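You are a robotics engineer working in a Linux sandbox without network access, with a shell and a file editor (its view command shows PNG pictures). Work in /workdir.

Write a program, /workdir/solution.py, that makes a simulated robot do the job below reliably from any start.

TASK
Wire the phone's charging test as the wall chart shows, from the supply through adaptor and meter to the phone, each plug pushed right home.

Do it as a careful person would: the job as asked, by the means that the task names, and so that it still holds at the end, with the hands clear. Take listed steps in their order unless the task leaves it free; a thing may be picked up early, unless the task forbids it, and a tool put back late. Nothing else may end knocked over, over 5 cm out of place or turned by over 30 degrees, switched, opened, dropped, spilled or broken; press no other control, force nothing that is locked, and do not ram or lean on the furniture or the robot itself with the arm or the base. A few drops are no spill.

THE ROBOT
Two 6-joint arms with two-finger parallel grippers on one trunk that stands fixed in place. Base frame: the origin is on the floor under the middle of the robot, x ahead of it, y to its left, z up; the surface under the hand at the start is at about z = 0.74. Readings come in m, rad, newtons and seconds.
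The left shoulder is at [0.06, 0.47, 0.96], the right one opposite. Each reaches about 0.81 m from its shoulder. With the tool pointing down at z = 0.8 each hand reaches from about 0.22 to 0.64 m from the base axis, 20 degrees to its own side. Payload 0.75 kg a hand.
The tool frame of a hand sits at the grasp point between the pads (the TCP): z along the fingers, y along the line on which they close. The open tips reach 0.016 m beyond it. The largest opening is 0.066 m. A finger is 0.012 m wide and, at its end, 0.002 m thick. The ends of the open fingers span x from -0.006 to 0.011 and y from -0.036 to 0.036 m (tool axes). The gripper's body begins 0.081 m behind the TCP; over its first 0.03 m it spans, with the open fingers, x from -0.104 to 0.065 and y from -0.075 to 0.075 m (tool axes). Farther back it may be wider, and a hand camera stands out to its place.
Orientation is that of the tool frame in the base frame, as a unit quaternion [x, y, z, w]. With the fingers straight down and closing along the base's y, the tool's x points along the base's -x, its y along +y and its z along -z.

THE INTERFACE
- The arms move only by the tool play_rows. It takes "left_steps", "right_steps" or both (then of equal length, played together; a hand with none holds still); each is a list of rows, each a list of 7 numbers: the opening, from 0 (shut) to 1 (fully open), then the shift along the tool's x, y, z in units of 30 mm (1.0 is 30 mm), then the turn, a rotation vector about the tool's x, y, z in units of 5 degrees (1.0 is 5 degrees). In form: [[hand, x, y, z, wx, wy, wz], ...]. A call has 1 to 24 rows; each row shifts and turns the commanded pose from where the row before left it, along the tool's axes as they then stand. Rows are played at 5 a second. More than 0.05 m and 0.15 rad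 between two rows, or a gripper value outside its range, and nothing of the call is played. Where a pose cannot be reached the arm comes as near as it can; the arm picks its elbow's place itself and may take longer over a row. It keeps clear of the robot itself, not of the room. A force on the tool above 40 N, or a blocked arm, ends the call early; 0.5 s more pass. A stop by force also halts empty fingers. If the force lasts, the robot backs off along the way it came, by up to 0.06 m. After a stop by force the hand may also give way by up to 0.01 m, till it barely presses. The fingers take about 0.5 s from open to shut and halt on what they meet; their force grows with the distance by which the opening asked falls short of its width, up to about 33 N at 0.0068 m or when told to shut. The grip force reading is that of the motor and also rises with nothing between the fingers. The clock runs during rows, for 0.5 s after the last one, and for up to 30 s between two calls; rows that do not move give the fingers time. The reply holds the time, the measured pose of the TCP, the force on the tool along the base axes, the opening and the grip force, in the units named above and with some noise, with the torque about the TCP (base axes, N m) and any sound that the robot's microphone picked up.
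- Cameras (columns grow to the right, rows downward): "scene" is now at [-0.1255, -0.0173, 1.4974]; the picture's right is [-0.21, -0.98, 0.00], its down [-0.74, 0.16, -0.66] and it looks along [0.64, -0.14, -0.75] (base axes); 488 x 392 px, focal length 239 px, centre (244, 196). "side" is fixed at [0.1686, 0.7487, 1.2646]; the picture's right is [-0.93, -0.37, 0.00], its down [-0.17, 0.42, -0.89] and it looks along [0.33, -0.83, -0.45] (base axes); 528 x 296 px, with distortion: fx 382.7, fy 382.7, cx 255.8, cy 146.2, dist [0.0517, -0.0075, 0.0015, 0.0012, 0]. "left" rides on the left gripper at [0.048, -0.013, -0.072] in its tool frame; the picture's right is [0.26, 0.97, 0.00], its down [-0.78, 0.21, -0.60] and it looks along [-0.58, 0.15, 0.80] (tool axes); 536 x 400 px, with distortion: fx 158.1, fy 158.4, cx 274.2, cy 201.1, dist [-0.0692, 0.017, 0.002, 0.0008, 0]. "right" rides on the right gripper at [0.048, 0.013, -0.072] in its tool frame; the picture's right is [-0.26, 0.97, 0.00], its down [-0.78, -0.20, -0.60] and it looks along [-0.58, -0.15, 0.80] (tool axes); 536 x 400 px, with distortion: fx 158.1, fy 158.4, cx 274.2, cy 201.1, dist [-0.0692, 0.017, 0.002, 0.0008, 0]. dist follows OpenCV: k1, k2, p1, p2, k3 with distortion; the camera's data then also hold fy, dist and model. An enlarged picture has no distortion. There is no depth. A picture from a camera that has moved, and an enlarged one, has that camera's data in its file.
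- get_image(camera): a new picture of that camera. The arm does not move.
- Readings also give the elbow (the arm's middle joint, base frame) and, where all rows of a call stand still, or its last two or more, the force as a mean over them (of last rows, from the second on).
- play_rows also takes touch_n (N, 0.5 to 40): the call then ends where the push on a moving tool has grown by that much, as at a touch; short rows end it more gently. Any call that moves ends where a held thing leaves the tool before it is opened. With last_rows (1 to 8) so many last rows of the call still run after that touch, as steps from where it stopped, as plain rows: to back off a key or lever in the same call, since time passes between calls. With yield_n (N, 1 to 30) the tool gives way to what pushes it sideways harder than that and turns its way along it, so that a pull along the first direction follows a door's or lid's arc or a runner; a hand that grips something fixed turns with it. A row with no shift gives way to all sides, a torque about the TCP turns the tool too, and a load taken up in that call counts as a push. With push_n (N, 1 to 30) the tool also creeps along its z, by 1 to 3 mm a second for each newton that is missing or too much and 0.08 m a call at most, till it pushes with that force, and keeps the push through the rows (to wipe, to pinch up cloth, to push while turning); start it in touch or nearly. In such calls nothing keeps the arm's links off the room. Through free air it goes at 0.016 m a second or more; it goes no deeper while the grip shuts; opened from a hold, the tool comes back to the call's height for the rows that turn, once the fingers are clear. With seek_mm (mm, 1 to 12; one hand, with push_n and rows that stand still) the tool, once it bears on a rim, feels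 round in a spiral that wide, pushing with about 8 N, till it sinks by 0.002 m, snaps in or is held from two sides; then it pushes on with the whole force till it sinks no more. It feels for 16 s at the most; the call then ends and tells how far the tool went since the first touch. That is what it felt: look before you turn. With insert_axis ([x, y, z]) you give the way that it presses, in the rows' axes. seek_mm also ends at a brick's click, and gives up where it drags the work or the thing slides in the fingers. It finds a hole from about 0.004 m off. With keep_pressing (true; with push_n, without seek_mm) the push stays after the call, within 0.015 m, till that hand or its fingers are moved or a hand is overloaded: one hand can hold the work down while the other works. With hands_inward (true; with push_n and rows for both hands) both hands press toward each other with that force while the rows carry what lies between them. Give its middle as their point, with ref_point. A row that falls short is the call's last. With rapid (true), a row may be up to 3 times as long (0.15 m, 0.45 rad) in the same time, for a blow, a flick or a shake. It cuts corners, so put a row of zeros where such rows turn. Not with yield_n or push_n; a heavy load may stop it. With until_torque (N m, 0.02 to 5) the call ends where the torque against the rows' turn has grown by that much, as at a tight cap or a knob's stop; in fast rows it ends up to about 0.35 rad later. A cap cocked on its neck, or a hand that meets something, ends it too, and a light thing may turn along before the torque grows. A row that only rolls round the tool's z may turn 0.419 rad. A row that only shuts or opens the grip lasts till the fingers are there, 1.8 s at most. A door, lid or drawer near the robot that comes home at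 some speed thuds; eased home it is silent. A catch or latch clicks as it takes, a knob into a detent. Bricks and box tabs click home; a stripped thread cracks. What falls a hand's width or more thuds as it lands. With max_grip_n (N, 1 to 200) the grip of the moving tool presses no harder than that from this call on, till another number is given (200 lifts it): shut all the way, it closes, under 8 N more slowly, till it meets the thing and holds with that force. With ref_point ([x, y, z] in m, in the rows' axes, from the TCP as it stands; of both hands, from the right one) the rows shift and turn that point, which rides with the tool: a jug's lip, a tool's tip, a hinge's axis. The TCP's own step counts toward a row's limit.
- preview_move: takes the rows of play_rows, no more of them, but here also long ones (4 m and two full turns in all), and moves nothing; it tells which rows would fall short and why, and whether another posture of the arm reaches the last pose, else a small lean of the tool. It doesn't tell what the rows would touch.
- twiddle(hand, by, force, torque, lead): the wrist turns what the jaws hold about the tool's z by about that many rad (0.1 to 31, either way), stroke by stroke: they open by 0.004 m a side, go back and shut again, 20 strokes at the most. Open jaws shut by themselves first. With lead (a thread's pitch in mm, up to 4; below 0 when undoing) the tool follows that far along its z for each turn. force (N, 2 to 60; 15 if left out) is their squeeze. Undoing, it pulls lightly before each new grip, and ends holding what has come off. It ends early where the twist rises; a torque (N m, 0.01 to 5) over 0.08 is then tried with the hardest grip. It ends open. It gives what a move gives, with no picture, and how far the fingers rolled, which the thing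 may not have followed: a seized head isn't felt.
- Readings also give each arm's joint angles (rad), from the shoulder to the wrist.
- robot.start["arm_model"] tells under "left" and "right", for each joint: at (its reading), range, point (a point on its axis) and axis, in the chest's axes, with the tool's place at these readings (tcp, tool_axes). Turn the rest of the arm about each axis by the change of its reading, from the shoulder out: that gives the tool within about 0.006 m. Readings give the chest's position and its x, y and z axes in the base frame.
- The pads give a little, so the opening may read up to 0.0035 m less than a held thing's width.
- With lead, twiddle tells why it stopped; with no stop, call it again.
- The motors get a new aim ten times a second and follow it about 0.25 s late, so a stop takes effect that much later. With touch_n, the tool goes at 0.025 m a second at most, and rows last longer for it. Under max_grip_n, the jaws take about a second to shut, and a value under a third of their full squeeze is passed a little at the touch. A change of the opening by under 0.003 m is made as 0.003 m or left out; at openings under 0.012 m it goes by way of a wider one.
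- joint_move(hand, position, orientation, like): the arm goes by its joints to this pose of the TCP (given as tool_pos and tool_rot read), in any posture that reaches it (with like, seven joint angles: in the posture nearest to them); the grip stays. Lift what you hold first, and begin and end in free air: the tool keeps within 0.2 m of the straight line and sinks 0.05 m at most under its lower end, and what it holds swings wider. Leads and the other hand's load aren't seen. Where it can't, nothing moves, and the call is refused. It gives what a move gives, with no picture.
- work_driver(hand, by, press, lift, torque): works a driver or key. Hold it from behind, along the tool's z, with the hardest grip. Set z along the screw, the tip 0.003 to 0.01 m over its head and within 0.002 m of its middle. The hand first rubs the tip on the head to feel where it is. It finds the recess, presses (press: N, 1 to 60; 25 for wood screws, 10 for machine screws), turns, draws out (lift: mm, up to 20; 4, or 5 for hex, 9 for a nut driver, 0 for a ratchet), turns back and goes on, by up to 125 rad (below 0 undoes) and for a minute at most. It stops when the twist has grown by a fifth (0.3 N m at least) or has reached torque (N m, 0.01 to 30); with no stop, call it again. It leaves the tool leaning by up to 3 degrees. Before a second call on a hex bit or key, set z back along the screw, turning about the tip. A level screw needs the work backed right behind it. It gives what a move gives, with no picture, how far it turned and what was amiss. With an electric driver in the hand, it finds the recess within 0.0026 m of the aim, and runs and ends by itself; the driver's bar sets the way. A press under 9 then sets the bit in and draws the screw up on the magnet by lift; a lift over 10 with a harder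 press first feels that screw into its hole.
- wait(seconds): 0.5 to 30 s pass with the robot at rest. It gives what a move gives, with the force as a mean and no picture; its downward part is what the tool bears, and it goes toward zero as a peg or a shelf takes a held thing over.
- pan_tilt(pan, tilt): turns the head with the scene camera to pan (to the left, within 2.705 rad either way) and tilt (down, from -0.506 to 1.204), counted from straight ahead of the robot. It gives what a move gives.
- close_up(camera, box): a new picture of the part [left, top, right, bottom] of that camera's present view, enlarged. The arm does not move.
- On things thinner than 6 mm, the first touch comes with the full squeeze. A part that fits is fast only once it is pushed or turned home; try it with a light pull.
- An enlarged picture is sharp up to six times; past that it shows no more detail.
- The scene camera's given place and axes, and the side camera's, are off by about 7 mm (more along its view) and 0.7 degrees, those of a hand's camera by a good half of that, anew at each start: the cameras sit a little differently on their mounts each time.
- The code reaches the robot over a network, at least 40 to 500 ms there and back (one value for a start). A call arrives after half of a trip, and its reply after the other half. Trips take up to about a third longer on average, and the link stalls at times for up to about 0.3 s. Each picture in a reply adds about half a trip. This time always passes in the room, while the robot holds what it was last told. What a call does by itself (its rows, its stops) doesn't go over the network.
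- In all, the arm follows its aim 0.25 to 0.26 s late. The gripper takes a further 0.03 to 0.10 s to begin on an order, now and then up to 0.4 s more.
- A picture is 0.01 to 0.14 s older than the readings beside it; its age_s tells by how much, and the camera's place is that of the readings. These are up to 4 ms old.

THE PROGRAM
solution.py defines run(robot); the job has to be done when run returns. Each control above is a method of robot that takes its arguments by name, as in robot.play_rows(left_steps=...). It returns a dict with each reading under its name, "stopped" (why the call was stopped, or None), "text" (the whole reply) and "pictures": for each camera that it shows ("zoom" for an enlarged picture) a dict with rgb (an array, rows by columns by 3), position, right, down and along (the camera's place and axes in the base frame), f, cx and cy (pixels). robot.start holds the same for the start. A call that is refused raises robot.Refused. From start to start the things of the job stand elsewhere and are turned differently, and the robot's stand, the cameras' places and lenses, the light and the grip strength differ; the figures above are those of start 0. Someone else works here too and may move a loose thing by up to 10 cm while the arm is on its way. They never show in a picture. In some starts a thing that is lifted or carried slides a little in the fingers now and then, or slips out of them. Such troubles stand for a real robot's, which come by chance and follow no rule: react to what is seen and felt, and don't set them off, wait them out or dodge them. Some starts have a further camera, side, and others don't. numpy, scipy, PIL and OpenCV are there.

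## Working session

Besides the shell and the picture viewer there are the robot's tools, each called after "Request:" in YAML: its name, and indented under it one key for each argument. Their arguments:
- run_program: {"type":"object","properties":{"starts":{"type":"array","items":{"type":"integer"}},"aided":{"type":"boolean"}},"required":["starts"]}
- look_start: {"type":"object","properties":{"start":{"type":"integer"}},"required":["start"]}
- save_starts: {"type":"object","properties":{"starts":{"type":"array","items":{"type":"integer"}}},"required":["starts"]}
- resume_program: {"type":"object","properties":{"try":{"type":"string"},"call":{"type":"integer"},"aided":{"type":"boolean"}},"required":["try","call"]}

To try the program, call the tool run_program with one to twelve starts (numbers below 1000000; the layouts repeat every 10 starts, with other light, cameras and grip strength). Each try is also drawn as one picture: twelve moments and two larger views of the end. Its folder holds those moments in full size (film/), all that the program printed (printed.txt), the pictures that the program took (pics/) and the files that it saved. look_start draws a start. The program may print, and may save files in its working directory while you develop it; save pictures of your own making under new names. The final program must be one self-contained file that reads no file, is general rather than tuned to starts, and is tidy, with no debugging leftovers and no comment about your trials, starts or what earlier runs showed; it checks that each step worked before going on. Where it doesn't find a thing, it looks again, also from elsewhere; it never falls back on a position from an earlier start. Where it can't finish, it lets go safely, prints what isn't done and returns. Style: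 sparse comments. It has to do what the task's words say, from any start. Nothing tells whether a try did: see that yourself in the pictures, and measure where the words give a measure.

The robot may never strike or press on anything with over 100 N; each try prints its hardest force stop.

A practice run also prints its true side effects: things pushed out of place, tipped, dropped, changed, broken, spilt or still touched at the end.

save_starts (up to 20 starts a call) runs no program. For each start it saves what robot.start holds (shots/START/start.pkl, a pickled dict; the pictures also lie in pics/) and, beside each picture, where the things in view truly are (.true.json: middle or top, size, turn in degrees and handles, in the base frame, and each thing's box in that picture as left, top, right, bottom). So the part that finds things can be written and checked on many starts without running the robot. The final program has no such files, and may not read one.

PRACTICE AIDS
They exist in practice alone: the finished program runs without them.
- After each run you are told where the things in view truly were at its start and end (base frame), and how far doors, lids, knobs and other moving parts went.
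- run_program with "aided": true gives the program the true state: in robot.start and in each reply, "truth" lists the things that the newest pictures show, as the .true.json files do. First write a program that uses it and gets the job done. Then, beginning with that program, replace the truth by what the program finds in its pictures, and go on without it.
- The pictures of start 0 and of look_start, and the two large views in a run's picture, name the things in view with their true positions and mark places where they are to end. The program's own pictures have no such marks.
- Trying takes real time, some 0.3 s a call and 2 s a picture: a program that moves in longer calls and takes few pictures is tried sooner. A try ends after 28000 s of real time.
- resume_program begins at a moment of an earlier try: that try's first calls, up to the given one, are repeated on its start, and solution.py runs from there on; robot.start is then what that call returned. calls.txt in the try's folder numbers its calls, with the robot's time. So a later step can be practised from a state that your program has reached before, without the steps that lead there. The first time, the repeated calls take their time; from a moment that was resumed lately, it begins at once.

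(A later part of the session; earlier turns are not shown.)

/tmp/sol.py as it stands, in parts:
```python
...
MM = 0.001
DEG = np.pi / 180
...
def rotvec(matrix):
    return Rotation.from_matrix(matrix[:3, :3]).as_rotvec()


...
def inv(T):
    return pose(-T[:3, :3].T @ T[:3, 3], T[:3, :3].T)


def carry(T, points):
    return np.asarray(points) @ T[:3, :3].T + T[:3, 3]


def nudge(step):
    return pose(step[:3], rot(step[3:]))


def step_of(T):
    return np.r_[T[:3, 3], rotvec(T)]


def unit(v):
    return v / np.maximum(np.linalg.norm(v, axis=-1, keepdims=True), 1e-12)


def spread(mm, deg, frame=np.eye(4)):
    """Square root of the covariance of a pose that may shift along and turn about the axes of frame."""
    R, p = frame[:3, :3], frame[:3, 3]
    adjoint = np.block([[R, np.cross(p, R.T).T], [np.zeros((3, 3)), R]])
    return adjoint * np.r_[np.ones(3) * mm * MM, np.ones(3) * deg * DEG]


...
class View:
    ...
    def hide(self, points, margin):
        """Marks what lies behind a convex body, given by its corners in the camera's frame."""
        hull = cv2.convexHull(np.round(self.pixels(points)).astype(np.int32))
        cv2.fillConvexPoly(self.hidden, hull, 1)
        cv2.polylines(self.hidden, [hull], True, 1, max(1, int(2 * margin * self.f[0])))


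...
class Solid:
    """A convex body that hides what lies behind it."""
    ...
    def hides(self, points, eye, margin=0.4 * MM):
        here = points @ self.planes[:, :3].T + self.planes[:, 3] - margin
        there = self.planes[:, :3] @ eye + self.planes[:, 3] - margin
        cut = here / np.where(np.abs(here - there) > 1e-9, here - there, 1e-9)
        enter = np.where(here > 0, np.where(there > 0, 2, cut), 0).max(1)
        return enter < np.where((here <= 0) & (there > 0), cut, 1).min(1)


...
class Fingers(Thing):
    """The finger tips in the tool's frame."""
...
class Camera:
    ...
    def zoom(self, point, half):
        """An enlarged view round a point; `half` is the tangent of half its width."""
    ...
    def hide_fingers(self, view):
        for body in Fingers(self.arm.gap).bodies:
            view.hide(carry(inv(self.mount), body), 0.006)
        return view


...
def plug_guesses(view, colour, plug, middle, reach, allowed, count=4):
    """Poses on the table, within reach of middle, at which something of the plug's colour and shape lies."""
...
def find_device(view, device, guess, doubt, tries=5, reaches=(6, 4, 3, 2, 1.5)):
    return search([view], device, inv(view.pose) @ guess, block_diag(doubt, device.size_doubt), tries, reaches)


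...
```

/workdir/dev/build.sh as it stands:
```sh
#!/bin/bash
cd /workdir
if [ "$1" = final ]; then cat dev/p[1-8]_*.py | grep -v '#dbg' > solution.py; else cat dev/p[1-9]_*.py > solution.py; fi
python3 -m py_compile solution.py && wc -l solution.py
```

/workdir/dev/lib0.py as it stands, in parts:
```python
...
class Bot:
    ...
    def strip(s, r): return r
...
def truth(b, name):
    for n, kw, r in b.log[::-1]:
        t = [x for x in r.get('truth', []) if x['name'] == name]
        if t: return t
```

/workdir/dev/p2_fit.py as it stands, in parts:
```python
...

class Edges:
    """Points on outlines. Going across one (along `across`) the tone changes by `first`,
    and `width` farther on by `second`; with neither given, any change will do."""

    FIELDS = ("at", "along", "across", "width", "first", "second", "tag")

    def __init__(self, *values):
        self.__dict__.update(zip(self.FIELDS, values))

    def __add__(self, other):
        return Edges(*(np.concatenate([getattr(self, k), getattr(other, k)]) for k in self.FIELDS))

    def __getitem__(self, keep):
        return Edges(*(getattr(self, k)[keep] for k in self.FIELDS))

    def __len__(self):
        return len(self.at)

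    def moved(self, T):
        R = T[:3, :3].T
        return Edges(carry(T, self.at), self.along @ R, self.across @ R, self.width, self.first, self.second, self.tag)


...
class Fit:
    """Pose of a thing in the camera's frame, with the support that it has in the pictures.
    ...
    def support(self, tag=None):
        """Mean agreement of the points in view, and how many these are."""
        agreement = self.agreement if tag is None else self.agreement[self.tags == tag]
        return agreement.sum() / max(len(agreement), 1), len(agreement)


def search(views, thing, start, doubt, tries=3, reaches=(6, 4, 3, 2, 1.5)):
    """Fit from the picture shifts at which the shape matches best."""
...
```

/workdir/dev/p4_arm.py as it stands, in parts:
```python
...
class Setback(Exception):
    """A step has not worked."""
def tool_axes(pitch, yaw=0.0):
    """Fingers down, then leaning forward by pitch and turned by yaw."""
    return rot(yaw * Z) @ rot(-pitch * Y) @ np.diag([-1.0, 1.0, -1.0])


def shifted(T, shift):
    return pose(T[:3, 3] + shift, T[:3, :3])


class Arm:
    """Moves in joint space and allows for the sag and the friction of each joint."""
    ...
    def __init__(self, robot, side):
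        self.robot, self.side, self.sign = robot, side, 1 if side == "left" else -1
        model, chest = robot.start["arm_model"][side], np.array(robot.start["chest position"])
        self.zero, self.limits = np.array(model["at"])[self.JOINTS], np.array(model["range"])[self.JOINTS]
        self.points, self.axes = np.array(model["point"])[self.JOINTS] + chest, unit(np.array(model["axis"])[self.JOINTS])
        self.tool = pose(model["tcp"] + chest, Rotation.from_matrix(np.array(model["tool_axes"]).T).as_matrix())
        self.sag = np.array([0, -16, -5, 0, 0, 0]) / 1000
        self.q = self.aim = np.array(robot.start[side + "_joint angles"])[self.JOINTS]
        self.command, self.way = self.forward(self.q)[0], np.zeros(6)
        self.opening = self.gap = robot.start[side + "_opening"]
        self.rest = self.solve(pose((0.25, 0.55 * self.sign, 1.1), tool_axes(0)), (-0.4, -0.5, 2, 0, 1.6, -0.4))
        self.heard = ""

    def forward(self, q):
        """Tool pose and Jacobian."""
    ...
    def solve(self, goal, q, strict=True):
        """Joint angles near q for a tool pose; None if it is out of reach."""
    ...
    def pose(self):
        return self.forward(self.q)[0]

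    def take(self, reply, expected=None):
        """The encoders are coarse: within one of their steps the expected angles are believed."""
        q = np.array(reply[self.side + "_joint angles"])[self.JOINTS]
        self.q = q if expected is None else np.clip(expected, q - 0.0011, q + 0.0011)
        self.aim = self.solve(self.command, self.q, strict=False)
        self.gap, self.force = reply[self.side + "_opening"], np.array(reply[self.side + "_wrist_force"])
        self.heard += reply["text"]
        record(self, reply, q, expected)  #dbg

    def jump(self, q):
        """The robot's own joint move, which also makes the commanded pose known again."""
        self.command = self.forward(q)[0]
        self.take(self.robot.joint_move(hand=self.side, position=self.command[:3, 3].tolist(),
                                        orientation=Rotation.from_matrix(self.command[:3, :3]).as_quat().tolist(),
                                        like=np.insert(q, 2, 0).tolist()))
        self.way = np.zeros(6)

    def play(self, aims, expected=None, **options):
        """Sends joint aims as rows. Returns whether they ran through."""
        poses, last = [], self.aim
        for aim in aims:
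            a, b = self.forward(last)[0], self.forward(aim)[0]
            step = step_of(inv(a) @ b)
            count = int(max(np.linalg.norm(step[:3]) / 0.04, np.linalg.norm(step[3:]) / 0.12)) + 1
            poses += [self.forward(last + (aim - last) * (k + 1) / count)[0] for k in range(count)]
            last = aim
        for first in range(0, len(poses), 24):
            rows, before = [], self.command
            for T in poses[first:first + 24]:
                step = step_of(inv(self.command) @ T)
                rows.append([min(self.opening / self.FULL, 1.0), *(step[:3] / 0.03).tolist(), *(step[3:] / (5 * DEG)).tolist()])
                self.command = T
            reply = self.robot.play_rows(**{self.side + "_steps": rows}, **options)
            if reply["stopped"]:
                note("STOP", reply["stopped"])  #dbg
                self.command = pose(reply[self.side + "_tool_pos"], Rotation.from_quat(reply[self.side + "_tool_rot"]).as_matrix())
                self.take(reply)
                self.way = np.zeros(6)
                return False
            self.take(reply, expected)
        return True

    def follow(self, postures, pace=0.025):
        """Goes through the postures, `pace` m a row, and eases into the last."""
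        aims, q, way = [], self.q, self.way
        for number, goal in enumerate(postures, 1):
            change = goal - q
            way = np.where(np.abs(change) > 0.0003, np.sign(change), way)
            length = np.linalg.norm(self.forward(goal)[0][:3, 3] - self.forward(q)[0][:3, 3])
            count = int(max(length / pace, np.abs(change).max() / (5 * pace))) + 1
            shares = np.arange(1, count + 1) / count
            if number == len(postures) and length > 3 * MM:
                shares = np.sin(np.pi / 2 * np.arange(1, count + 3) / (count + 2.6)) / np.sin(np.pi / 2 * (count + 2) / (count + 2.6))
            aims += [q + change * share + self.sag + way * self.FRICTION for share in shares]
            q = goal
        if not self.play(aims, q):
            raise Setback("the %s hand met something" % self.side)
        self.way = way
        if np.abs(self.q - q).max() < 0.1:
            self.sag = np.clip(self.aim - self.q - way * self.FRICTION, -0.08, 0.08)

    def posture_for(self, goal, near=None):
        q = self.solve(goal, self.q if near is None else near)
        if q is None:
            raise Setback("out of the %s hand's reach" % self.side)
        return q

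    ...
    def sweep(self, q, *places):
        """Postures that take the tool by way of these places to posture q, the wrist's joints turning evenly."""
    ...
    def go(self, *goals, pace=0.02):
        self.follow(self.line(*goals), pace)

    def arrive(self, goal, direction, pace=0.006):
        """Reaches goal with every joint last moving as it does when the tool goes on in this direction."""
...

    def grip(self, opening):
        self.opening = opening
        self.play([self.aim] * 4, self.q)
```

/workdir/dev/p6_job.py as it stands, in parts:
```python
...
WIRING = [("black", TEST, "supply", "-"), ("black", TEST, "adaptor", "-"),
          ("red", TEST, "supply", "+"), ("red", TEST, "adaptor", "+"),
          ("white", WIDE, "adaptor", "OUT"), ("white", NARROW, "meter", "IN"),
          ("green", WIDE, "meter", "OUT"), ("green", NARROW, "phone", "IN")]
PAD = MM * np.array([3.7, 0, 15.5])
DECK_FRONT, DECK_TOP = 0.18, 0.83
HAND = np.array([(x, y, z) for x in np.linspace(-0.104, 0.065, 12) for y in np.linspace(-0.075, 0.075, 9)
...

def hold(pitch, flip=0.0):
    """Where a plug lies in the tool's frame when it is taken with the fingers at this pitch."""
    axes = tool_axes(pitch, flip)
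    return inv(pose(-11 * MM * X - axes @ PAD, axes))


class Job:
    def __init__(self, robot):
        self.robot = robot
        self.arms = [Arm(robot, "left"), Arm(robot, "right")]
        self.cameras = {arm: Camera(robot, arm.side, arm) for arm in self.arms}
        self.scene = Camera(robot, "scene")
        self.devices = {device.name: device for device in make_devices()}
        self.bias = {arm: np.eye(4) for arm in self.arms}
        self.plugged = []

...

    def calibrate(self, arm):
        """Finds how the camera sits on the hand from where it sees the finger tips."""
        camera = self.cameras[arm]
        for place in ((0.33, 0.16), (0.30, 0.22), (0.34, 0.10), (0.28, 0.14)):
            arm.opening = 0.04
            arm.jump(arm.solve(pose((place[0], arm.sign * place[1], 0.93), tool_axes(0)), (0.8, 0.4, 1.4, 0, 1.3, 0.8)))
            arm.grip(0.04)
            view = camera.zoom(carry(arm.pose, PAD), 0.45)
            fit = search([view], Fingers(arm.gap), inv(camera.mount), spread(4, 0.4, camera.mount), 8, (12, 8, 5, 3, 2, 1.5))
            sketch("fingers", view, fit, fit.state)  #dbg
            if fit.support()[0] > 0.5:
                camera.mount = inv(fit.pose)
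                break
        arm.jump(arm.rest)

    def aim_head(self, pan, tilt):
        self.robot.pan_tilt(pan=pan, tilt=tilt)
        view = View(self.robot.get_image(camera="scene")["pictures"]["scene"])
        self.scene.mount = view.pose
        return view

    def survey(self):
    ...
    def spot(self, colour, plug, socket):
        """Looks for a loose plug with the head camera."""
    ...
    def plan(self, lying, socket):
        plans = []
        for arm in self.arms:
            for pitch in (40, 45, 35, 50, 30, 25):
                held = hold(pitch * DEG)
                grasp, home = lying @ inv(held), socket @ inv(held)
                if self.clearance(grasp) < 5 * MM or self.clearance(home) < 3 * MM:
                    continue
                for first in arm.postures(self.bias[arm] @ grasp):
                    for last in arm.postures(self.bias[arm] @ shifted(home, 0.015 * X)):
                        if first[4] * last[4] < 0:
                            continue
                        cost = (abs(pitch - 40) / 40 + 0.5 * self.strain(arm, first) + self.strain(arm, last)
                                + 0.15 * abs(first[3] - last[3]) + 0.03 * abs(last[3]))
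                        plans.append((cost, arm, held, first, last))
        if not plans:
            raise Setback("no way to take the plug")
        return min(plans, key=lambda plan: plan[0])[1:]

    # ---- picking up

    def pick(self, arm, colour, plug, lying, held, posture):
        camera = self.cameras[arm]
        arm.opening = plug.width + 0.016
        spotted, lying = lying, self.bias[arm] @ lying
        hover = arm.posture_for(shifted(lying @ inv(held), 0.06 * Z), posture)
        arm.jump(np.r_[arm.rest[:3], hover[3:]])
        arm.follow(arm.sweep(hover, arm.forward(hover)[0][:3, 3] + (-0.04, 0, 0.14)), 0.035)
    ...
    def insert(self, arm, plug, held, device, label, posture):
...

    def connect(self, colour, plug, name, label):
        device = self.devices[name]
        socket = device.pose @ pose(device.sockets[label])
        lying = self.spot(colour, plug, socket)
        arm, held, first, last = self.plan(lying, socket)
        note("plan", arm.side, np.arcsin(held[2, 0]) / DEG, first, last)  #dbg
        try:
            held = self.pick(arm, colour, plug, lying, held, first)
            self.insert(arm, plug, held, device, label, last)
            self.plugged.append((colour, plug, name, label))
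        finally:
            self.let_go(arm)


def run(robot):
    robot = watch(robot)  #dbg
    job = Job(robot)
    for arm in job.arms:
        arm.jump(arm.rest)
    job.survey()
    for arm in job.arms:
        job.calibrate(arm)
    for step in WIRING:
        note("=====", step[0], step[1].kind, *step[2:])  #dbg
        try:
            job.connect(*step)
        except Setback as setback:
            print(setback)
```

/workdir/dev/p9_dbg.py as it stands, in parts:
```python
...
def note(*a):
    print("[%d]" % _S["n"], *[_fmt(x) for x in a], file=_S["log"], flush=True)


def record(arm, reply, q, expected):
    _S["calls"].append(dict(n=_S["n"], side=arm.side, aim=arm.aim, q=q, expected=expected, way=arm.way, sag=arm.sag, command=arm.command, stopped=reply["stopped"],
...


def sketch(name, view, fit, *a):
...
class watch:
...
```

```bash
cd /workdir; cp dev/p6_job.py dev/old_p6.txt; python3 - <<'E'
p='dev/p4_arm.py'; s=open(p).read()
s=s.replace('''        self.command = self.forward(q)[0]
        self.take(self.robot.joint_move(hand=self.side, position=self.command[:3, 3].tolist(),
                                        orientation=Rotation.from_matrix(self.command[:3, :3]).as_quat().tolist(),
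                                        like=np.insert(q, 2, 0).tolist()))
        self.way = np.zeros(6)
''','''        goal = self.forward(q)[0]
        try:
            reply = self.robot.joint_move(hand=self.side, position=goal[:3, 3].tolist(), like=np.insert(q, 2, 0).tolist(),
                                          orientation=Rotation.from_matrix(goal[:3, :3]).as_quat().tolist())
        except self.robot.Refused as refusal:
            raise Setback("the %s arm finds no way (%s)" % (self.side, refusal))
        self.command, self.way = goal, np.zeros(6)
        if not self.take(reply):
            raise Setback("the %s arm met something" % self.side)
''')
a=s.index("    def take("); b=s.index("    def jump(")
s=s[:a]+'''    def take(self, reply, expected=None):
        """Takes in the readings; False after a stop. The encoders are coarse: within a step, `expected` is believed."""
        q = np.array(reply[self.side + "_joint angles"])[self.JOINTS]
        if reply["stopped"]:
            axes = Rotation.from_quat(reply[self.side + "_tool_rot"]).as_matrix()
            self.command, self.way, expected = pose(reply[self.side + "_tool_pos"], axes), np.zeros(6), None
        self.q = q if expected is None else np.clip(expected, q - 0.0011, q + 0.0011)
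        self.aim = self.solve(self.command, self.q, strict=False)
        self.gap = reply[self.side + "_opening"]
        self.force = np.array(reply[self.side + "_wrist_force"])  #dbg
        self.snapped |= any("heard" in line and "snap" in line for line in reply["text"].splitlines())
        record(self, reply, q, expected)  #dbg
        return not reply["stopped"]

'''+s[b:]
s=s.replace('''        self.heard = ""
''','''        self.snapped = False
''')
a=s.index("        poses, last = [], self.aim"); b=s.index("    def follow(")
s=s[:a]+'''        poses, last = [], self.aim
        for aim in aims:
            step = step_of(inv(self.forward(last)[0]) @ self.forward(aim)[0])
            count = int(max(np.linalg.norm(step[:3]) / 0.04, np.linalg.norm(step[3:]) / 0.12)) + 1
            poses += [self.forward(last + (aim - last) * (k + 1) / count)[0] for k in range(count)]
            last = aim
        for first in range(0, len(poses), 24):
            rows, command = [], self.command
            for T in poses[first:first + 24]:
                step = step_of(inv(command) @ T)
                rows.append([min(self.opening / self.FULL, 1.0), *(step[:3] / 0.03).tolist(), *(step[3:] / (5 * DEG)).tolist()])
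                command = T
            try:
                reply = self.robot.play_rows(**{self.side + "_steps": rows})
            except self.robot.Refused as refusal:
                self.command = self.forward(self.aim)[0]
                raise Setback("a move of the %s arm is refused (%s)" % (self.side, refusal))
            self.command = command
            if not self.take(reply, expected):
                return False
        return True

'''+s[b:]
s=s.replace("def play(self, aims, expected=None, **options):","def play(self, aims, expected=None):")
s=s.replace('''    def grip(self, opening):
''','''    def pressing(self, goal, force, point, way):
        """The joint aims with which the tool, at goal, presses with a force (base axes) at a point of the tool."""
        q = self.posture_for(goal)
        torques = self.forward(q)[1].T @ np.r_[force, np.cross(goal[:3, :3] @ point, force)]
        return q + self.sag + way * self.FRICTION + torques / self.STIFFNESS

    def ease_to(self, *aims, rows=3):
        stops = [self.aim, *aims]
        return self.play([a + (b - a) * (k + 1) / rows for a, b in zip(stops, aims) for k in range(rows)])

    def relax(self):
        self.ease_to(self.q + self.sag)
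        self.way = np.zeros(6)

    def grip(self, opening):
''')
open(p,'w').write(s)
E
cat > dev/p6_hand.py <<'E'


# ---------------------------------------------------------------- a hand with its camera

PAD = MM * np.array([3.7, 0, 15.5])
GRIP_POINT = pose(-11 * MM * X)


def hold(pitch, flip=0.0):
    """Where a plug lies in the tool's frame when it is taken with the fingers at this pitch."""
    axes = tool_axes(pitch, flip)
    return inv(GRIP_POINT @ pose(-axes @ PAD, axes))


class Hand(Arm):
    """Poses here are as the joints read them, which is up to some centimetres and degrees off the truth.
    So every aim is taken from the hand's own camera."""

    def __init__(self, robot, side):
        super().__init__(robot, side)
        self.camera = Camera(robot, side, self)
        self.off_place, self.off_axes = np.zeros(3), np.eye(3)
        self.plug = self.held = self.device = self.label = self.place = None

    def reading(self, tool):
        """What the joints are expected to read when the tool truly has this pose."""
        return pose(tool[:3, 3] + self.off_place, self.off_axes @ tool[:3, :3])

    def calibrate(self):
        """Finds how the camera sits on the hand from where it sees the finger tips."""
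        camera = self.camera
        for place in ((0.33, 0.16), (0.30, 0.22), (0.34, 0.10), (0.28, 0.14)):
            self.jump(self.solve(pose((place[0], self.sign * place[1], 0.93), tool_axes(0)), (0.8, 0.4, 1.4, 0, 1.3, 0.8)))
            self.grip(0.04)
            view = camera.zoom(carry(self.pose, PAD), 0.45)
            fit = search([view], Fingers(self.gap), inv(camera.mount), spread(4, 0.4, camera.mount), 8, COARSE)
            sketch("fingers", view, fit, fit.state)  #dbg
            if fit.support()[0] > 0.5:
                camera.mount = inv(fit.pose)
                break
        self.jump(self.rest)

    # ---- picking up

    def pick(self, colour, plug, lying, held, posture):
        camera, middle = self.camera, pose(-plug.length / 2 * X)
        self.plug, self.opening = plug, plug.width + 0.016
        grasp = self.reading(lying @ inv(held))
        lying = grasp @ held
        hover = self.posture_for(shifted(grasp @ held @ pose(-0.012 * X) @ inv(held), 0.06 * Z), posture)
        self.jump(np.r_[self.rest[:3], hover[3:]])
        self.follow(self.sweep(hover, self.forward(hover)[0][:3, 3] + (-0.04, 0, 0.14)), 0.035)

        view = camera.hide_fingers(camera.zoom(lying[:3, 3], 0.6))
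        fits = []
        for _, guess in plug_guesses(view, colour, plug, lying[:3, 3], 0.035, lambda places: True, 2):
            along_view = np.r_[9 * MM * unit(carry(inv(guess), view.pose[:3, 3])), 0, 0, 0]
            doubt = np.c_[spread((3, 3, 2), (4, 4, 8), middle), along_view]
            fits.append(search([view], plug, inv(view.pose) @ guess, doubt, 3, COARSE))
        fit = max(fits, key=lambda fit: fit.score, default=None)
        sketch("hover", view, fit, fit and ((view.pose @ fit.pose)[:3, 3] - lying[:3, 3]) / MM, fit and rotvec(view.pose @ fit.pose @ inv(lying)) / DEG)  #dbg
        if fit is None or fit.support()[0] < 0.5 or np.linalg.norm(rotvec(view.pose @ fit.pose @ inv(lying))) > 25 * DEG:
            raise Setback("the plug is not where it was")
        lying = view.pose @ fit.pose
        self.go(lying @ pose((-0.004, 0, 0.032)) @ inv(held))
        for _ in range(4):
            self.arrive(lying @ pose(0.015 * Z) @ inv(held), -Z, 0.015)
            view = camera.hide_fingers(camera.zoom(carry(lying, -0.015 * X), 0.42))
            fit = search([view], plug, inv(view.pose) @ lying, spread(2.5, 2.5, middle), 4, COARSE)
            lying = view.pose @ fit.pose
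            off = step_of(inv(lying) @ self.pose @ held)
            sketch("pregrasp", view, fit, off[:3] / MM, off[3:] / DEG)  #dbg
            if fit.support()[0] < 0.5:
                raise Setback("the plug is not where it was")
            if np.abs(off[:2]).max() < 3 * MM and np.abs(off[3:]).max() < 5 * DEG:
                break
        self.go(lying @ pose(-0.5 * MM * Z) @ inv(held), pace=0.006)
        self.grip(0)
        note("gap", self.gap / MM, self.force)  #dbg
        if abs(self.gap + 1.1 * MM - plug.width) > 1.5 * MM:
            raise Setback("the fingers did not close on the plug")
        self.held = held
        self.go(shifted(self.pose, (-0.005, 0, 0.03)), pace=0.01)
        self.see_held(camera.zoom(carry(self.pose, PAD), 0.4), True)

    def see_held(self, view, fresh=False):
        """Finds how the plug lies in the fingers."""
        plug, mount = self.plug, self.camera.mount
        if self.gap < plug.width - 3 * MM:
            self.held = None
            raise Setback("the plug has slipped out")
        fingers = [Solid(body) for body in Fingers(self.gap).bodies[:2]]
        plug.screen = lambda points: np.any([body.hides(carry(mount, points), mount[:3, 3]) for body in fingers], 0)
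        start, fits = inv(mount) @ self.held, []
        if not fresh:
            doubt = spread((0.7, 0.2, 0.4), (0.5, 2, 0.5), GRIP_POINT)
            fits = [Fit([view], plug, start, doubt, reaches) for reaches in ((1.5, 1.2, 1.2), (6, 4, 2, 1.2))]
        if fresh or max(fit.support()[0] for fit in fits) < 0.72:
            fits.append(search([view], plug, start, spread((3, 0.5, 2), (1.5, 7, 2), GRIP_POINT), 5, COARSE))
        plug.screen = None
        fit = max(fits, key=lambda fit: fit.score)
        change = step_of(inv(self.held) @ mount @ fit.pose)  #dbg
        sketch("held", view, fit, change[:3] / MM, change[3:] / DEG)  #dbg
        if fit.support()[0] < 0.5:
            raise Setback("the plug does not lie well in the fingers")
        self.held = mount @ fit.pose

    # ---- plugging in

    @property
    def socket(self):
        return self.place @ pose(self.device.sockets[self.label])

    def tool_for(self, depth, aside=(0, 0), socket=None):
        """The tool's pose with the pin's tip so deep in the socket."""
        socket = self.socket if socket is None else socket
        return socket @ pose((depth - self.plug.pin, *aside)) @ inv(self.held)

    def look(self, mm=1.2, deg=0.3):
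        """Finds plug and device in one picture. Gives the shift and turn of the pin's tip from the socket's mouth."""
        camera, plug, far = self.camera, self.plug, mm > 4
        view = camera.zoom(carry(self.socket, 0.01 * Z), 0.75) if far else camera.zoom(carry(self.pose, PAD + 0.01 * X), 0.55)
        self.see_held(view)
        camera.hide_fingers(view)
        for part in (plug.body, plug.sleeve, plug.cord, plug.metal):
            view.hide(carry(inv(camera.mount) @ self.held, part.corners), 0.004)
        doubt = spread(mm, deg, pose(self.device.sockets[self.label]))
        fit = find_device(view, self.device, self.place, doubt, 8 if far else 3, COARSE if far else COARSE[1:])
        before = self.socket  #dbg
        self.place = view.pose @ fit.pose
        change = step_of(inv(before) @ self.socket)  #dbg
        sketch("device", view, fit, change[:3] / MM, change[3:] / DEG, fit.support(self.label), fit.size / MM)  #dbg
        if fit.support()[0] < 0.3:
            raise Setback("the %s is not seen from the hand" % self.device.name)
        off = step_of(inv(self.socket) @ self.pose @ self.held @ pose(plug.pin * X))
        note("OFF", off[:3] / MM, off[3:] / DEG, self.force)  #dbg
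        return off

    def bring(self, device, label, posture):
        """Carries the plug to a place before the socket."""
        self.device, self.label, self.place = device, label, device.pose
        tool = self.tool_for(-0.04, (0, 0.07))
        self.place = self.reading(tool) @ inv(tool) @ device.pose
        goal = self.posture_for(self.reading(tool), posture)
        self.follow(self.sweep(goal, self.pose[:3, 3] + (-0.008, 0, 0.045)), 0.02)
        self.look(12, 3)
        self.go(self.tool_for(-0.035))
        self.arrive(self.tool_for(-0.018), self.socket[:3, 0])
        self.look(3, 1.5)
        truly = device.pose @ inv(self.place) @ self.pose
        self.off_place, self.off_axes = self.pose[:3, 3] - truly[:3, 3], self.pose[:3, :3] @ truly[:3, :3].T

    def line_up(self):
        for _ in range(5):
            self.arrive(self.tool_for(-3 * MM), self.socket[:3, 0])
            off = self.look(1.2, 0.5)
            if np.abs(off[1:3]).max() < MM and abs(off[0] + 3 * MM) < 1.5 * MM and np.abs(off[3:]).max() < 1.5 * DEG:
                break
        return self.way

    def feel_in(self, way):
        """Slides the pin's tip over the socket's mouth under a light push until it sinks in."""
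        socket, lean = self.socket, np.zeros(2)

        def aim(depth, newtons):
            return self.pressing(self.tool_for(depth, lean, socket), newtons * socket[:3, 0], self.held[:3, 3], way)

        self.ease_to(aim(0.3 * MM, 0), aim(MM, 5), rows=4)
        for target in MM * np.array([(0, 0)] * 5 + [(0, 0.7), (0.7, 0), (0, -0.7), (-0.7, 0), (0, 0)]):
            off = self.look()
            if off[0] > 2 * MM and np.abs(off[1:3]).max() < 2 * MM:
                return off
            if np.abs(off[3:]).max() > 6 * DEG or np.abs(off[1:3]).max() > 4 * MM:
                break
            miss = target - off[1:3]
            lean = lean + unit(miss) * np.clip(2 * np.linalg.norm(miss), 0.8 * MM, 2 * MM)
            note("LEAN", lean / MM)  #dbg
            if np.linalg.norm(lean) > 7 * MM or not self.ease_to(aim(MM, 6), rows=4):
                break
        return None

    def push_home(self, way, off):
        """Pushes along the pin, harder step by step, until the plug snaps in."""
        for newtons in (7, 10, 13, 16, 19, 22, 24, 26):
            goal = self.tool_for(min(off[0] + 3 * MM, self.plug.pin + MM))
            through = self.ease_to(self.pressing(goal, newtons * self.socket[:3, 0], self.held[:3, 3], way))
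            note("PUSH", newtons)  #dbg
            off = self.look()
            if self.snapped or not through or np.abs(off[1:3]).max() > 2.5 * MM:
                break
        self.relax()
        return self.snapped and off[0] > self.plug.pin - 2.5 * MM

    def plug_in(self):
        for _ in range(4):
            self.snapped = False
            way = self.line_up()
            off = self.feel_in(way)
            if off is not None and self.push_home(way, off):
                return
            self.go(self.pose @ self.held @ pose(-(self.plug.pin + 0.006) * X) @ inv(self.held), pace=0.004)
            self.look(2.5, 1)
        raise Setback("the plug does not go in")

    def let_go(self):
        self.held = None
        self.grip(self.gap + 0.012)
        self.go(self.pose @ pose((-0.005, 0, -0.03)))
        self.park()

    def park(self):
        rest = np.r_[self.rest[:3], self.q[3:]]
        self.follow(self.sweep(rest, self.pose[:3, 3] + (-0.04, 0, 0.13)), 0.035)
E
python3 - <<'E'
s=open('/workdir/dev/old_p6.txt').read()
a=s.index("PAD = MM"); b=s.index("DECK_FRONT, DECK_TOP")
s=s[:a]+s[b:]
a=s.index("def hold("); b=s.index("class Job")
s=s[:a]+s[b:]
s=s.replace('''        self.arms = [Arm(robot, "left"), Arm(robot, "right")]
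        self.cameras = {arm: Camera(robot, arm.side, arm) for arm in self.arms}
''','''        self.hands = [Hand(robot, "left"), Hand(robot, "right")]
''').replace("        self.bias = {arm: np.eye(4) for arm in self.arms}\n","")
a=s.index("    def calibrate("); b=s.index("    def aim_head")
s=s[:a]+s[b:]
s=s.replace("for arm in self.arms:","for arm in self.hands:").replace("self.bias[arm] @ grasp","arm.reading(grasp)").replace("self.bias[arm] @ shifted(home, 0.015 * X)","arm.reading(shifted(home, 0.012 * X))")
a=s.index("    # ---- picking up")
s=s[:a]+'''    def connect(self, colour, plug, name, label):
        socket = self.socket(name, label)
        lying = self.spot(colour, plug, socket)
        hand, held, first, last = self.plan(lying, socket)
        note("plan", hand.side, np.arcsin(held[2, 0]) / DEG, first, last)  #dbg
        try:
            hand.pick(colour, plug, lying, held, first)
            hand.bring(self.devices[name], label, last)
            hand.plug_in()
            self.plugged.append((colour, plug, name, label))
        finally:
            hand.let_go()


def run(robot):
    robot = watch(robot)  #dbg
    job = Job(robot)
    for hand in job.hands:
        hand.jump(hand.rest)
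    job.survey()
    for hand in job.hands:
        hand.calibrate()
    for step in WIRING:
        note("=====", step[0], step[1].kind, *step[2:])  #dbg
        for attempt in range(2):
            try:
                job.connect(*step)
                break
            except Setback as setback:
                note("SETBACK", setback)  #dbg
                print(setback)
'''
open('/workdir/dev/p7_job.py','w').write(s)
p='/workdir/dev/p2_fit.py'; s=open(p).read()
s=s.replace('''class Edges:
''','''COARSE = (12, 8, 5, 3, 2, 1.5)


class Edges:
''',1)
open(p,'w').write(s)
E
rm dev/p6_job.py; dev/build.sh
cat > dev/sum.py <<'E'
import sys,re,glob
for d in sys.argv[1:]:
    print('##',d)
    cur=None
    for l in list(open(d+'/log.txt'))+['[0] ===== end']:
        n=re.match(r'\[(\d+)\]',l); 
        if not n: continue
        n=int(n.group(1)); t=l.split(' ',1)[1].strip()
        if t.startswith('====='):
            if cur: print(' ',cur['h'],'|',' '.join(cur['e']))
            cur=dict(h='%3d %s'%(n,t[6:]),e=[])
        elif cur is None: continue
        elif t.startswith('plan'): cur['e'].append(t.split()[1][0].upper()+t.split()[2])
        elif ' pregrasp' in t: cur['e'].append('g')
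        elif t.startswith('OFF'): cur['e'].append('.')
        elif t.startswith('LEAN'): cur['e'].append('l')
        elif t.startswith('PUSH'): cur['e'].append('p'+t.split()[1])
        elif t.startswith('TEXT'): cur['e'].append('SNAP' if 'snap' in t else '<%d %s>'%(n,t[6:60]))
        elif t.startswith(('SETBACK','NOTE')): cur['e'].append('[%d %s]'%(n,t))
        if cur: cur['e']=[x for x in cur['e']]
E
sed -i "s/print(' ',cur\['h'\],'|',' '.join(cur\['e'\]))/print(' ',cur['h'],'|',re.sub(r'(?<=[.gl]) (?=[.gl])|(?<=[0-9l]) \\\\.','',' '.join(cur['e'])))/" dev/sum.py
```

```text
1236 solution.py
```

Request:
run_program:
  starts: [11,12]

```text
start 11: the program ran to its end; ended at 517 s after 359 calls; force stops 0; side effects: none; picture: runs/015_start11/film.png
truly, at the start (base frame, m): black lead middle [0.273, 0.124, 0.743]; black test plug middle [0.392, 0.148, 0.745], turned -98.0 degrees; black test plug middle [0.381, 0.069, 0.745], turned -98.0 degrees; red lead middle [0.361, -0.029, 0.743]; red test plug middle [0.464, 0.036, 0.745], turned -76.0 degrees; red test plug middle [0.483, -0.041, 0.745], turned -76.0 degrees; white lead middle [0.325, -0.245, 0.742]; white wide plug middle [0.424, -0.179, 0.744], turned -76.0 degrees; white narrow plug middle [0.443, -0.257, 0.744], turned -76.0 degrees; green lead middle [0.322, -0.383, 0.742]; green wide plug middle [0.43, -0.335, 0.744], turned -85.0 degrees; green narrow plug middle [0.436, -0.414, 0.744], turned -85.0 degrees
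truly, at the end (base frame, m): black lead middle [0.419, 0.123, 0.787]; black test plug middle [0.518, 0.192, 0.782], turned -90.0 degrees; black test plug middle [0.519, 0.029, 0.782], turned -90.0 degrees; red lead middle [0.411, 0.064, 0.762]; red test plug middle [0.519, 0.143, 0.782], turned -90.0 degrees; red test plug middle [0.519, -0.018, 0.782], turned -90.0 degrees; white lead middle [0.409, -0.125, 0.761]; white wide plug middle [0.518, -0.073, 0.782], turned -90.0 degrees; white narrow plug middle [0.516, -0.187, 0.781], turned -91.0 degrees; green lead middle [0.41, -0.313, 0.762]; green wide plug middle [0.516, -0.248, 0.782], turned -88.0 degrees; green narrow plug middle [0.517, -0.382, 0.782], turned -91.0 degrees

start 12: the program ran to its end; ended at 661 s after 522 calls; force stops 0; side effects: none; picture: runs/015_start12/film.png
truly, at the start (base frame, m): black lead middle [0.317, 0.26, 0.743]; black test plug middle [0.417, 0.329, 0.745], turned -74.0 degrees; black test plug middle [0.437, 0.252, 0.745], turned -77.0 degrees; red lead middle [0.319, 0.166, 0.744]; red test plug middle [0.441, 0.178, 0.745], turned -102.0 degrees; red test plug middle [0.42, 0.1, 0.745], turned -108.0 degrees; white lead middle [0.371, 0.062, 0.742]; white wide plug middle [0.489, 0.074, 0.744], turned -103.0 degrees; white narrow plug middle [0.468, -0.003, 0.744], turned -104.0 degrees; green lead middle [0.38, -0.149, 0.742]; green wide plug middle [0.486, -0.098, 0.744], turned -84.0 degrees; green narrow plug middle [0.494, -0.177, 0.744], turned -84.0 degrees
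truly, at the end (base frame, m): black lead middle [0.411, 0.312, 0.761]; black test plug middle [0.519, 0.392, 0.782], turned -90.0 degrees; black test plug middle [0.519, 0.229, 0.782], turned -90.0 degrees; red lead middle [0.41, 0.264, 0.763]; red test plug middle [0.519, 0.342, 0.782], turned -90.0 degrees; red test plug middle [0.519, 0.183, 0.782], turned -91.0 degrees; white lead middle [0.402, 0.075, 0.752]; white wide plug middle [0.517, 0.128, 0.782], turned -90.0 degrees; white narrow plug middle [0.506, 0.017, 0.744], turned -93.0 degrees; green lead middle [0.411, -0.113, 0.762]; green wide plug middle [0.517, -0.048, 0.782], turned -90.0 degrees; green narrow plug middle [0.517, -0.182, 0.782], turned -90.0 degrees; pink polishing cloth middle [0.34, 0.656, 0.758], its own corners [[0.343, 0.575, 0.741], [0.279, 0.669, 0.741], [0.308, 0.767, 0.752], [0.385, 0.603, 0.741]], 38% lying open
the plug does not go in
out of the left hand's reach
```

```bash
cd /workdir; python3 dev/sum.py runs/015* runs/016*
```

```text
## runs/015_start11
   16 black test supply - | L40 g...... p7 p10 SNAP p13
   54 black test adaptor - | L50 g........l.l.l.l.l.... p7 p10 p13 p16 SNAP p19
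  116 red test supply + | L40 g...... p7 p10 SNAP p13
  154 red test adaptor + | R40 gg........ p7 p10 SNAP p13
  198 white wide adaptor OUT | R40 g.....l. p7 p10 SNAP p13
  236 white narrow meter IN | R40 gg....l. p7 SNAP p10
  272 green wide meter OUT | R40 gg.... p7 p10 SNAP p13
  308 green narrow phone IN | R45 gg..... p7 p10 p13..... p7 SNAP p10
## runs/015_start12
   16 black test supply - | L50 g......l.l.l.l...... p7 p10 p13 SNAP p16
   74 black test adaptor - | L40 g.......l.l. p7 p10 p13 SNAP p16
  121 red test supply + | L45 g.... p7 p10 p13 p16 SNAP p19
  159 red test adaptor + | L40 g.....l.l.l.l.......l. p7 p10 p13 SNAP p16
  219 white wide adaptor OUT | L40 g....l.l.l. p7 p10 SNAP p13
  259 white narrow meter IN | L40 g.......l.l.l.l....l.l.l.l.....l.l.l.l..... [338 SETBACK the plug does not go in] L40 g....l.l.l.l......l.l.l.l.l.l.l.l.l.l....l.. [414 SETBACK out of the left hand's reach]
  414 green wide meter OUT | R40 g.....l.l. p7 p10 SNAP p13
  454 green narrow phone IN | R40 g.....l.l.l.l....l.l.l.l......l. p7 p10 SNAP p13
## runs/016*
Traceback (most recent call last):
  File "/workdir/dev/sum.py", line 5, in <module>
    for l in list(open(d+'/log.txt'))+['[0] ===== end']:
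                  ~~~~^^^^^^^^^^^^^^
FileNotFoundError: [Errno 2] No such file or directory: 'runs/016*/log.txt'
```

```bash
cd /workdir; show(){ awk -v a=$2 -v b=$3 '{n=substr($1,2)+0} n>=a&&n<=b' runs/$1/log.txt | grep -E "${4:-OFF|LEAN|PUSH|plan|gap}" | cut -c1-150; }; show 015_start12 259 310; echo; show 015_start12 36 52; echo; show 015_start11 80 100; echo; show 015_start12 472 500
```

```text
[262] plan left 40 [1.00 0.93 1.27 -0.85 0.58 1.42] [0.94 1.03 0.92 -0.69 0.89 1.34]
[271] gap 11.5 [-5.5 8.9 5.9]
[275] OFF [-38.7 2.3 67.6] [0.55 1.86 0.72] [0.2 -1.4 -7.4]
[278] OFF [-18.6 -2.6 2.5] [-0.19 -1.02 -0.13] [-8.3 13.8 3.4]
[280] OFF [-4.0 1.4 0.3] [0.332 0.255 0.143] [-8.2 12.2 3.4]
[282] OFF [-4.5 -1.0 -0.5] [-0.115 -0.131 0.092] [-8.4 12.8 3.0]
[284] OFF [-2.72 1.08 0.68] [0.27 -1.63 -0.02] [-8.9 12.4 3.2]
[286] OFF [-2.21 -0.14 -0.77] [-0.443 -0.452 0.282] [-9.7 14.2 2.9]
[288] OFF [0.68 -1.15 0.52] [0.060 -0.776 -0.022] [-8.1 3.5 2.4]
[288] LEAN [1.82 -0.83]
[290] OFF [0.82 -1.09 0.51] [0.549 -0.559 -0.749] [-8.7 3.6 2.4]
[290] LEAN [3.6 -1.7]
[292] OFF [1.03 -0.97 0.43] [0.51 -0.54 -0.81] [-1.7 -7.6 1.8]
[292] LEAN [5.5 -2.5]
[294] OFF [1.00 -0.91 0.08] [0.5 -3.8 -1.2] [3.3 -13.7 1.4]
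[294] LEAN [7.3 -2.7]
[296] OFF [-13.2 -2.1 -4.1] [0.5 -4.9 -1.4] [11.1 -16.9 -6.8]
[298] OFF [-4.2 1.4 4.0] [0.293 0.249 -0.199] [-11.0 14.8 1.6]
[300] OFF [-2.99 -0.09 0.14] [-0.439 0.329 -0.084] [-9.5 14.8 2.7]
[302] OFF [-0.40 -1.85 0.49] [0.19 -2.16 0.25] [-8.0 0.9 6.2]
[302] LEAN [1.93 -0.51]
[304] OFF [-0.17 -1.43 0.60] [0.20 -1.53 -0.52] [-14.2 8.1 2.4]
[304] LEAN [3.8 -1.3]
[306] OFF [-0.04 -1.25 0.57] [0.07 -1.75 -0.66] [-15.8 10.8 3.0]
[306] LEAN [5.6 -2.1]
[308] OFF [-0.22 -1.10 0.63] [-0.06 -0.58 -1.01] [-16.1 12.9 3.2]
[308] LEAN [7.3 -3.1]
[310] OFF [-10.8 -1.4 -2.4] [0.03 -1.64 -1.31] [13.3 -16.7 -5.6]

[37] OFF [-3.8 2.5 -0.4] [-0.363 0.157 -0.046] [-6.7 1.3 4.6]
[39] OFF [-2.77 -1.34 1.48] [0.272 -0.257 0.301] [-7.2 2.4 2.9]
[41] OFF [-3.16 0.53 -0.65] [-0.142 0.157 0.053] [-6.4 0.6 3.7]
[43] OFF [1.01 1.49 -1.22] [0.202 0.374 -0.047] [-11.4 1.8 3.2]
[43] LEAN [-1.55 1.27]
[45] OFF [1.01 1.39 -1.22] [0.005 0.511 0.222] [-11.0 0.7 4.7]
[45] LEAN [-3.05 2.59]
[47] OFF [1.09 1.48 -1.29] [0.134 0.216 0.258] [-12.1 1.3 -1.7]
[47] LEAN [-4.6 3.9]
[49] OFF [0.94 1.45 -1.38] [0.041 0.396 0.567] [-10.9 2.8 -2.4]
[49] LEAN [-6.0 5.3]
[51] OFF [-17.0 -0.2 1.3] [-0.029 -0.074 0.556] [8.5 -2.4 -8.0]

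[81] OFF [-2.99 0.19 1.34] [0.301 -0.135 0.187] [-7.3 10.3 4.9]
[83] OFF [-2.80 -0.24 -1.82] [-0.577 0.174 -0.208] [-6.9 10.1 4.2]
[85] OFF [0.66 -2.05 0.19] [0.287 0.126 -0.659] [-13.1 10.7 4.3]
[85] LEAN [1.99 -0.18]
[87] OFF [0.83 -2.22 0.18] [0.154 0.195 -0.626] [-5.7 -3.4 2.2]
[87] LEAN [4.0 -0.4]
[89] OFF [0.99 -2.50 -0.05] [0.24 -0.06 -1.03] [-3.8 -7.2 1.8]
[89] LEAN [6.0 -0.3]
[91] OFF [0.66 -0.87 -3.23] [0.39 0.07 -1.72] [0.7 -11.1 -2.6]
[91] LEAN [6.5 1.6]
[93] OFF [0.77 -0.70 -3.31] [0.40 0.14 -1.86] [-0.5 -9.3 -3.4]
[93] LEAN [6.9 3.6]
[95] OFF [-21.3 0.5 -4.2] [0.40 0.73 -2.05] [8.2 -11.6 -8.8]
[97] OFF [-1.90 -0.81 1.79] [0.150 -0.452 -0.279] [-7.1 10.6 5.1]
[99] OFF [-3.17 0.37 -0.11] [-0.183 0.022 0.168] [-7.2 10.0 4.6]

[472] OFF [-18.8 -1.8 -0.9] [1.15 -3.24 1.21] [-8.5 -5.2 1.0]
[474] OFF [-3.6 -2.8 -0.5] [-0.076 0.759 -0.259] [-9.0 -6.6 1.1]
[476] OFF [-2.16 0.85 0.92] [0.353 0.205 0.239] [-8.3 -7.2 1.9]
[478] OFF [1.04 -1.57 -2.22] [-0.13 0.92 0.37] [-14.4 -5.8 3.4]
[478] LEAN [1.16 1.63]
[480] OFF [1.34 -1.70 -2.06] [-0.44 1.26 0.29] [-15.5 -6.9 1.8]
[480] LEAN [2.43 3.18]
[482] OFF [1.12 -1.63 -1.92] [-0.41 1.78 0.13] [-14.0 -5.1 1.5]
[482] LEAN [3.7 4.7]
[484] OFF [1.15 -1.48 -2.20] [-0.37 3.21 -0.62] [-13.6 -4.4 2.0]
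[484] LEAN [4.8 6.4]
[486] OFF [-9.6 -0.4 -2.9] [-0.31 3.13 -0.32] [9.9 7.7 -5.8]
[488] OFF [-4.2 -1.5 -1.3] [-0.06 0.90 0.09] [-7.9 -6.0 2.6]
[490] OFF [-2.67 0.91 0.29] [-0.09 -1.11 0.25] [-7.4 -6.4 2.9]
[492] OFF [1.76 -2.90 -0.27] [0.03 1.13 -0.05] [-10.6 -4.7 2.7]
[492] LEAN [1.99 0.19]
[494] OFF [2.37 -2.64 -0.79] [0.10 0.05 -1.12] [-14.8 -6.3 5.0]
[494] LEAN [3.9 0.8]
[496] OFF [2.10 -2.53 -0.73] [0.13 -0.06 -1.24] [-18.0 -8.9 3.9]
[496] LEAN [5.8 1.3]
[498] OFF [1.95 -2.29 -0.87] [0.07 -0.21 -1.36] [-18.9 -10.1 4.6]
[498] LEAN [7.7 2.0]
[500] OFF [-10.1 1.4 0.3] [-0.06 -1.30 -1.12] [10.1 8.1 -4.6]
```

```bash
cd /workdir; cat > dev/pushes.py <<'E'
import sys,re
for d in sys.argv[1:]:
    last=None; out=''; F=None
    for l in list(open(d+'/log.txt'))+['[0] =====']:
        t=l.split(' ',1)[-1].strip()
        if t.startswith('====='):
            if out: print(out)
            out=t[6:].replace(' test','')[:22].ljust(22)
        elif t.startswith('OFF'):
            v=[[float(x) for x in b.split()] for b in re.findall(r'\[([^\]]*)\]',t)]
            if F: out+=' %s:%.1f'%(F,v[0][0]); fin=v
            if F and snap: out+=' SNAP y,z %.1f %.1f rot %.1f %.1f %.1f F %.0f %.0f %.0f'%(*v[0][1:],*v[1],*v[2])
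            F=None; last=v
        elif t.startswith('TEXT') and 'snap' in t: snap=True; continue
        elif t.startswith('PUSH'):
            F=t.split()[1]
            if F=='7': out+=' |in %.1f (%.1f %.1f)'%tuple(last[0])
            continue
        if not (' held' in t or ' device' in t): snap=False
E
python3 dev/pushes.py runs/015*
```

```text
black supply -         |in 4.0 (-0.0 0.3) 7:8.3 10:11.4 13:15.2 SNAP y,z 0.3 0.3 rot -0.2 0.0 -0.3 F -17 6 2
black adaptor -        |in 4.3 (0.2 0.1) 7:7.7 10:11.1 13:12.9 16:13.3 19:17.6 SNAP y,z 0.2 -0.3 rot 0.7 0.5 -0.2 F -26 12 5
red supply +           |in 2.4 (0.1 0.8) 7:6.0 10:11.2 13:16.9 SNAP y,z -0.1 0.0 rot -0.1 -0.2 -0.4 F -17 6 1
red adaptor +          |in 3.3 (-0.5 0.4) 7:7.9 10:12.1 13:17.9 SNAP y,z -0.3 -0.3 rot -0.5 1.5 -0.5 F -12 -3 -1
white wide adaptor OUT |in 2.4 (-0.3 0.2) 7:4.2 10:5.4 13:9.6 SNAP y,z -0.3 0.8 rot -0.3 0.2 -0.2 F -18 -9 2
white narrow meter IN  |in 2.5 (0.6 -0.0) 7:2.4 10:6.6 SNAP y,z 0.2 -0.2 rot 0.0 0.1 -0.6 F -12 -2 1
green wide meter OUT   |in 4.5 (-0.1 0.4) 7:6.0 10:8.4 13:10.8 SNAP y,z -0.7 -0.7 rot -0.5 0.9 -0.1 F -16 -4 -0
green narrow phone IN  |in 2.2 (0.1 1.3) 7:2.4 10:-0.4 13:3.0 |in 2.2 (0.4 0.4) 7:4.0 10:7.8 SNAP y,z -0.4 0.2 rot 0.4 -0.2 -0.5 F -17 -3 2
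black supply -         |in 3.0 (0.1 0.6) 7:7.8 10:11.3 13:14.5 16:16.8 SNAP y,z 0.0 0.4 rot 0.2 -0.5 0.1 F -28 3 6
black adaptor -        |in 4.0 (-0.2 0.4) 7:6.6 10:10.2 13:14.3 16:17.0 SNAP y,z -0.8 0.1 rot -0.1 -0.2 -0.6 F -22 6 6
red supply +           |in 3.1 (-0.2 0.8) 7:5.9 10:9.1 13:11.5 16:13.1 19:17.2 SNAP y,z 0.0 0.3 rot 0.2 0.3 -0.2 F -17 -0 -0
red adaptor +          |in 3.1 (-0.2 1.6) 7:7.5 10:9.3 13:10.2 16:14.3 SNAP y,z -0.2 1.3 rot 0.2 0.4 -0.1 F -24 7 5
white wide adaptor OUT |in 2.9 (-0.0 0.9) 7:3.7 10:4.3 13:8.3 SNAP y,z 0.3 0.6 rot 0.3 0.2 -0.3 F -19 7 2
white narrow meter IN 
green wide meter OUT   |in 3.4 (-0.8 -0.3) 7:4.9 10:5.9 13:9.8 SNAP y,z -0.3 -0.0 rot -0.2 0.5 0.3 F -23 -12 5
green narrow phone IN  |in 2.9 (-0.3 -0.0) 7:4.6 10:5.0 13:8.0 SNAP y,z -0.1 0.6 rot -0.3 -0.3 0.7 F -30 -10 4
```

```bash
cd /workdir; python3 - <<'E'
p='dev/p6_hand.py'; s=open(p).read()
a=s.index("    def line_up(self):"); b=s.index("    def let_go(self):")
s=s[:a]+'''    def tap(self, socket, depth, newtons):
        """Draws back, then goes straight to this depth and presses. Gives the way that each joint was going."""
        goal = self.tool_for(depth, socket=socket)
        start, end = self.posture_for(self.tool_for(min(depth, 0) - 6 * MM, socket=socket)), self.posture_for(goal)
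        way = np.sign(end - start)
        back, ahead = self.sag - way * self.FRICTION, self.sag + way * self.FRICTION
        run_up = way * np.maximum(0.4 * np.abs(end - start), self.FRICTION)
        aims = [(self.aim + start + back) / 2, start + back, start - run_up + back, start - run_up + back,
                start - run_up / 2 + ahead, start + ahead]
        aims += [start + (end - start) * share + ahead for share in (0.25, 0.5, 0.7, 0.85, 0.95, 1)]
        if newtons:
            aims += [self.pressing(goal, newtons * share * socket[:3, 0], self.held[:3, 3], way) for share in (0.3, 0.7, 1)]
        if not self.play(aims, None if newtons else end):
            raise Setback("the %s hand met something" % self.side)
        return way

    def push_home(self, way, off):
        """Pushes along the pin, harder step by step, until the plug snaps in."""
        for newtons in (7, 10, 13, 16, 19, 21, 23, 25, 27):
            goal = self.tool_for(min(off[0] + 3 * MM, self.plug.pin + MM))
            through = self.ease_to(self.pressing(goal, newtons * self.socket[:3, 0], self.held[:3, 3], way))
            note("PUSH", newtons)  #dbg
            off = self.look()
            astray = np.abs(off[1:3]).max() > 2.5 * MM or (newtons >= 10 and off[0] < 3 * MM)
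            if self.snapped or astray or not through:
                break
        self.relax()
        return self.snapped and off[0] > self.plug.pin - 3 * MM

    def plug_in(self):
        """The pin's tip sticks where it lands and the joints scatter by more than the socket's play,
        so the plug is tapped against the socket, with an aim that averages the misses, until it enters."""
        aimed, touching, self.snapped = self.socket, False, False
        for count in range(1, 31):
            depth = 2 * MM if touching else -3.5 * MM
            commanded = self.tool_for(depth, socket=aimed)
            way = self.tap(aimed, depth, 5 * touching)
            note("TAP", touching)  #dbg
            off = self.look(1.2, 0.3 if touching else 0.5)
            miss = step_of(inv(aimed) @ commanded @ inv(self.pose) @ self.socket)
            if touching:
                sight = unit(carry(inv(self.socket), self.camera.pose[:3, 3]))
                landed = off[:3] - sight * np.clip(off[0] - 0.3 * MM, -MM, 2.5 * MM) / sight[0]
                entered = off[0] > 1.8 * MM and np.abs(off[1:3]).max() < 1.8 * MM
                note("LANDED", landed / MM)  #dbg
                if (entered or np.abs(landed[1:]).max() < 0.6 * MM) and self.push_home(way, off):
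                    return
                miss[:3] = max(-landed[0], 0) - 0.1 * MM, *(miss[1:3] + off[1:3] - landed[1:])
            aimed = aimed @ nudge(miss * max(1 / count, 0.4))
            touching = touching or (count > 1 and np.abs(off[1:3]).max() < 2.5 * MM)
            if abs(step_of(inv(self.nominal) @ self.held)[4]) > 12 * DEG:
                raise Setback("the plug has turned in the fingers")
        raise Setback("the plug does not go in")

'''+s[b:]
s=s.replace("        self.held = held\n","        self.held = self.nominal = held\n")
s=s.replace("self.plug = self.held = self.device","self.plug = self.held = self.nominal = self.device")
open(p,'w').write(s)
p='dev/sum.py'; s=open(p).read()
s=s.replace("t.startswith('LEAN'): cur['e'].append('l')","t.startswith('TAP True'): cur['e'].append('l')")
open(p,'w').write(s)
E
dev/build.sh
```

```text
1238 solution.py
```

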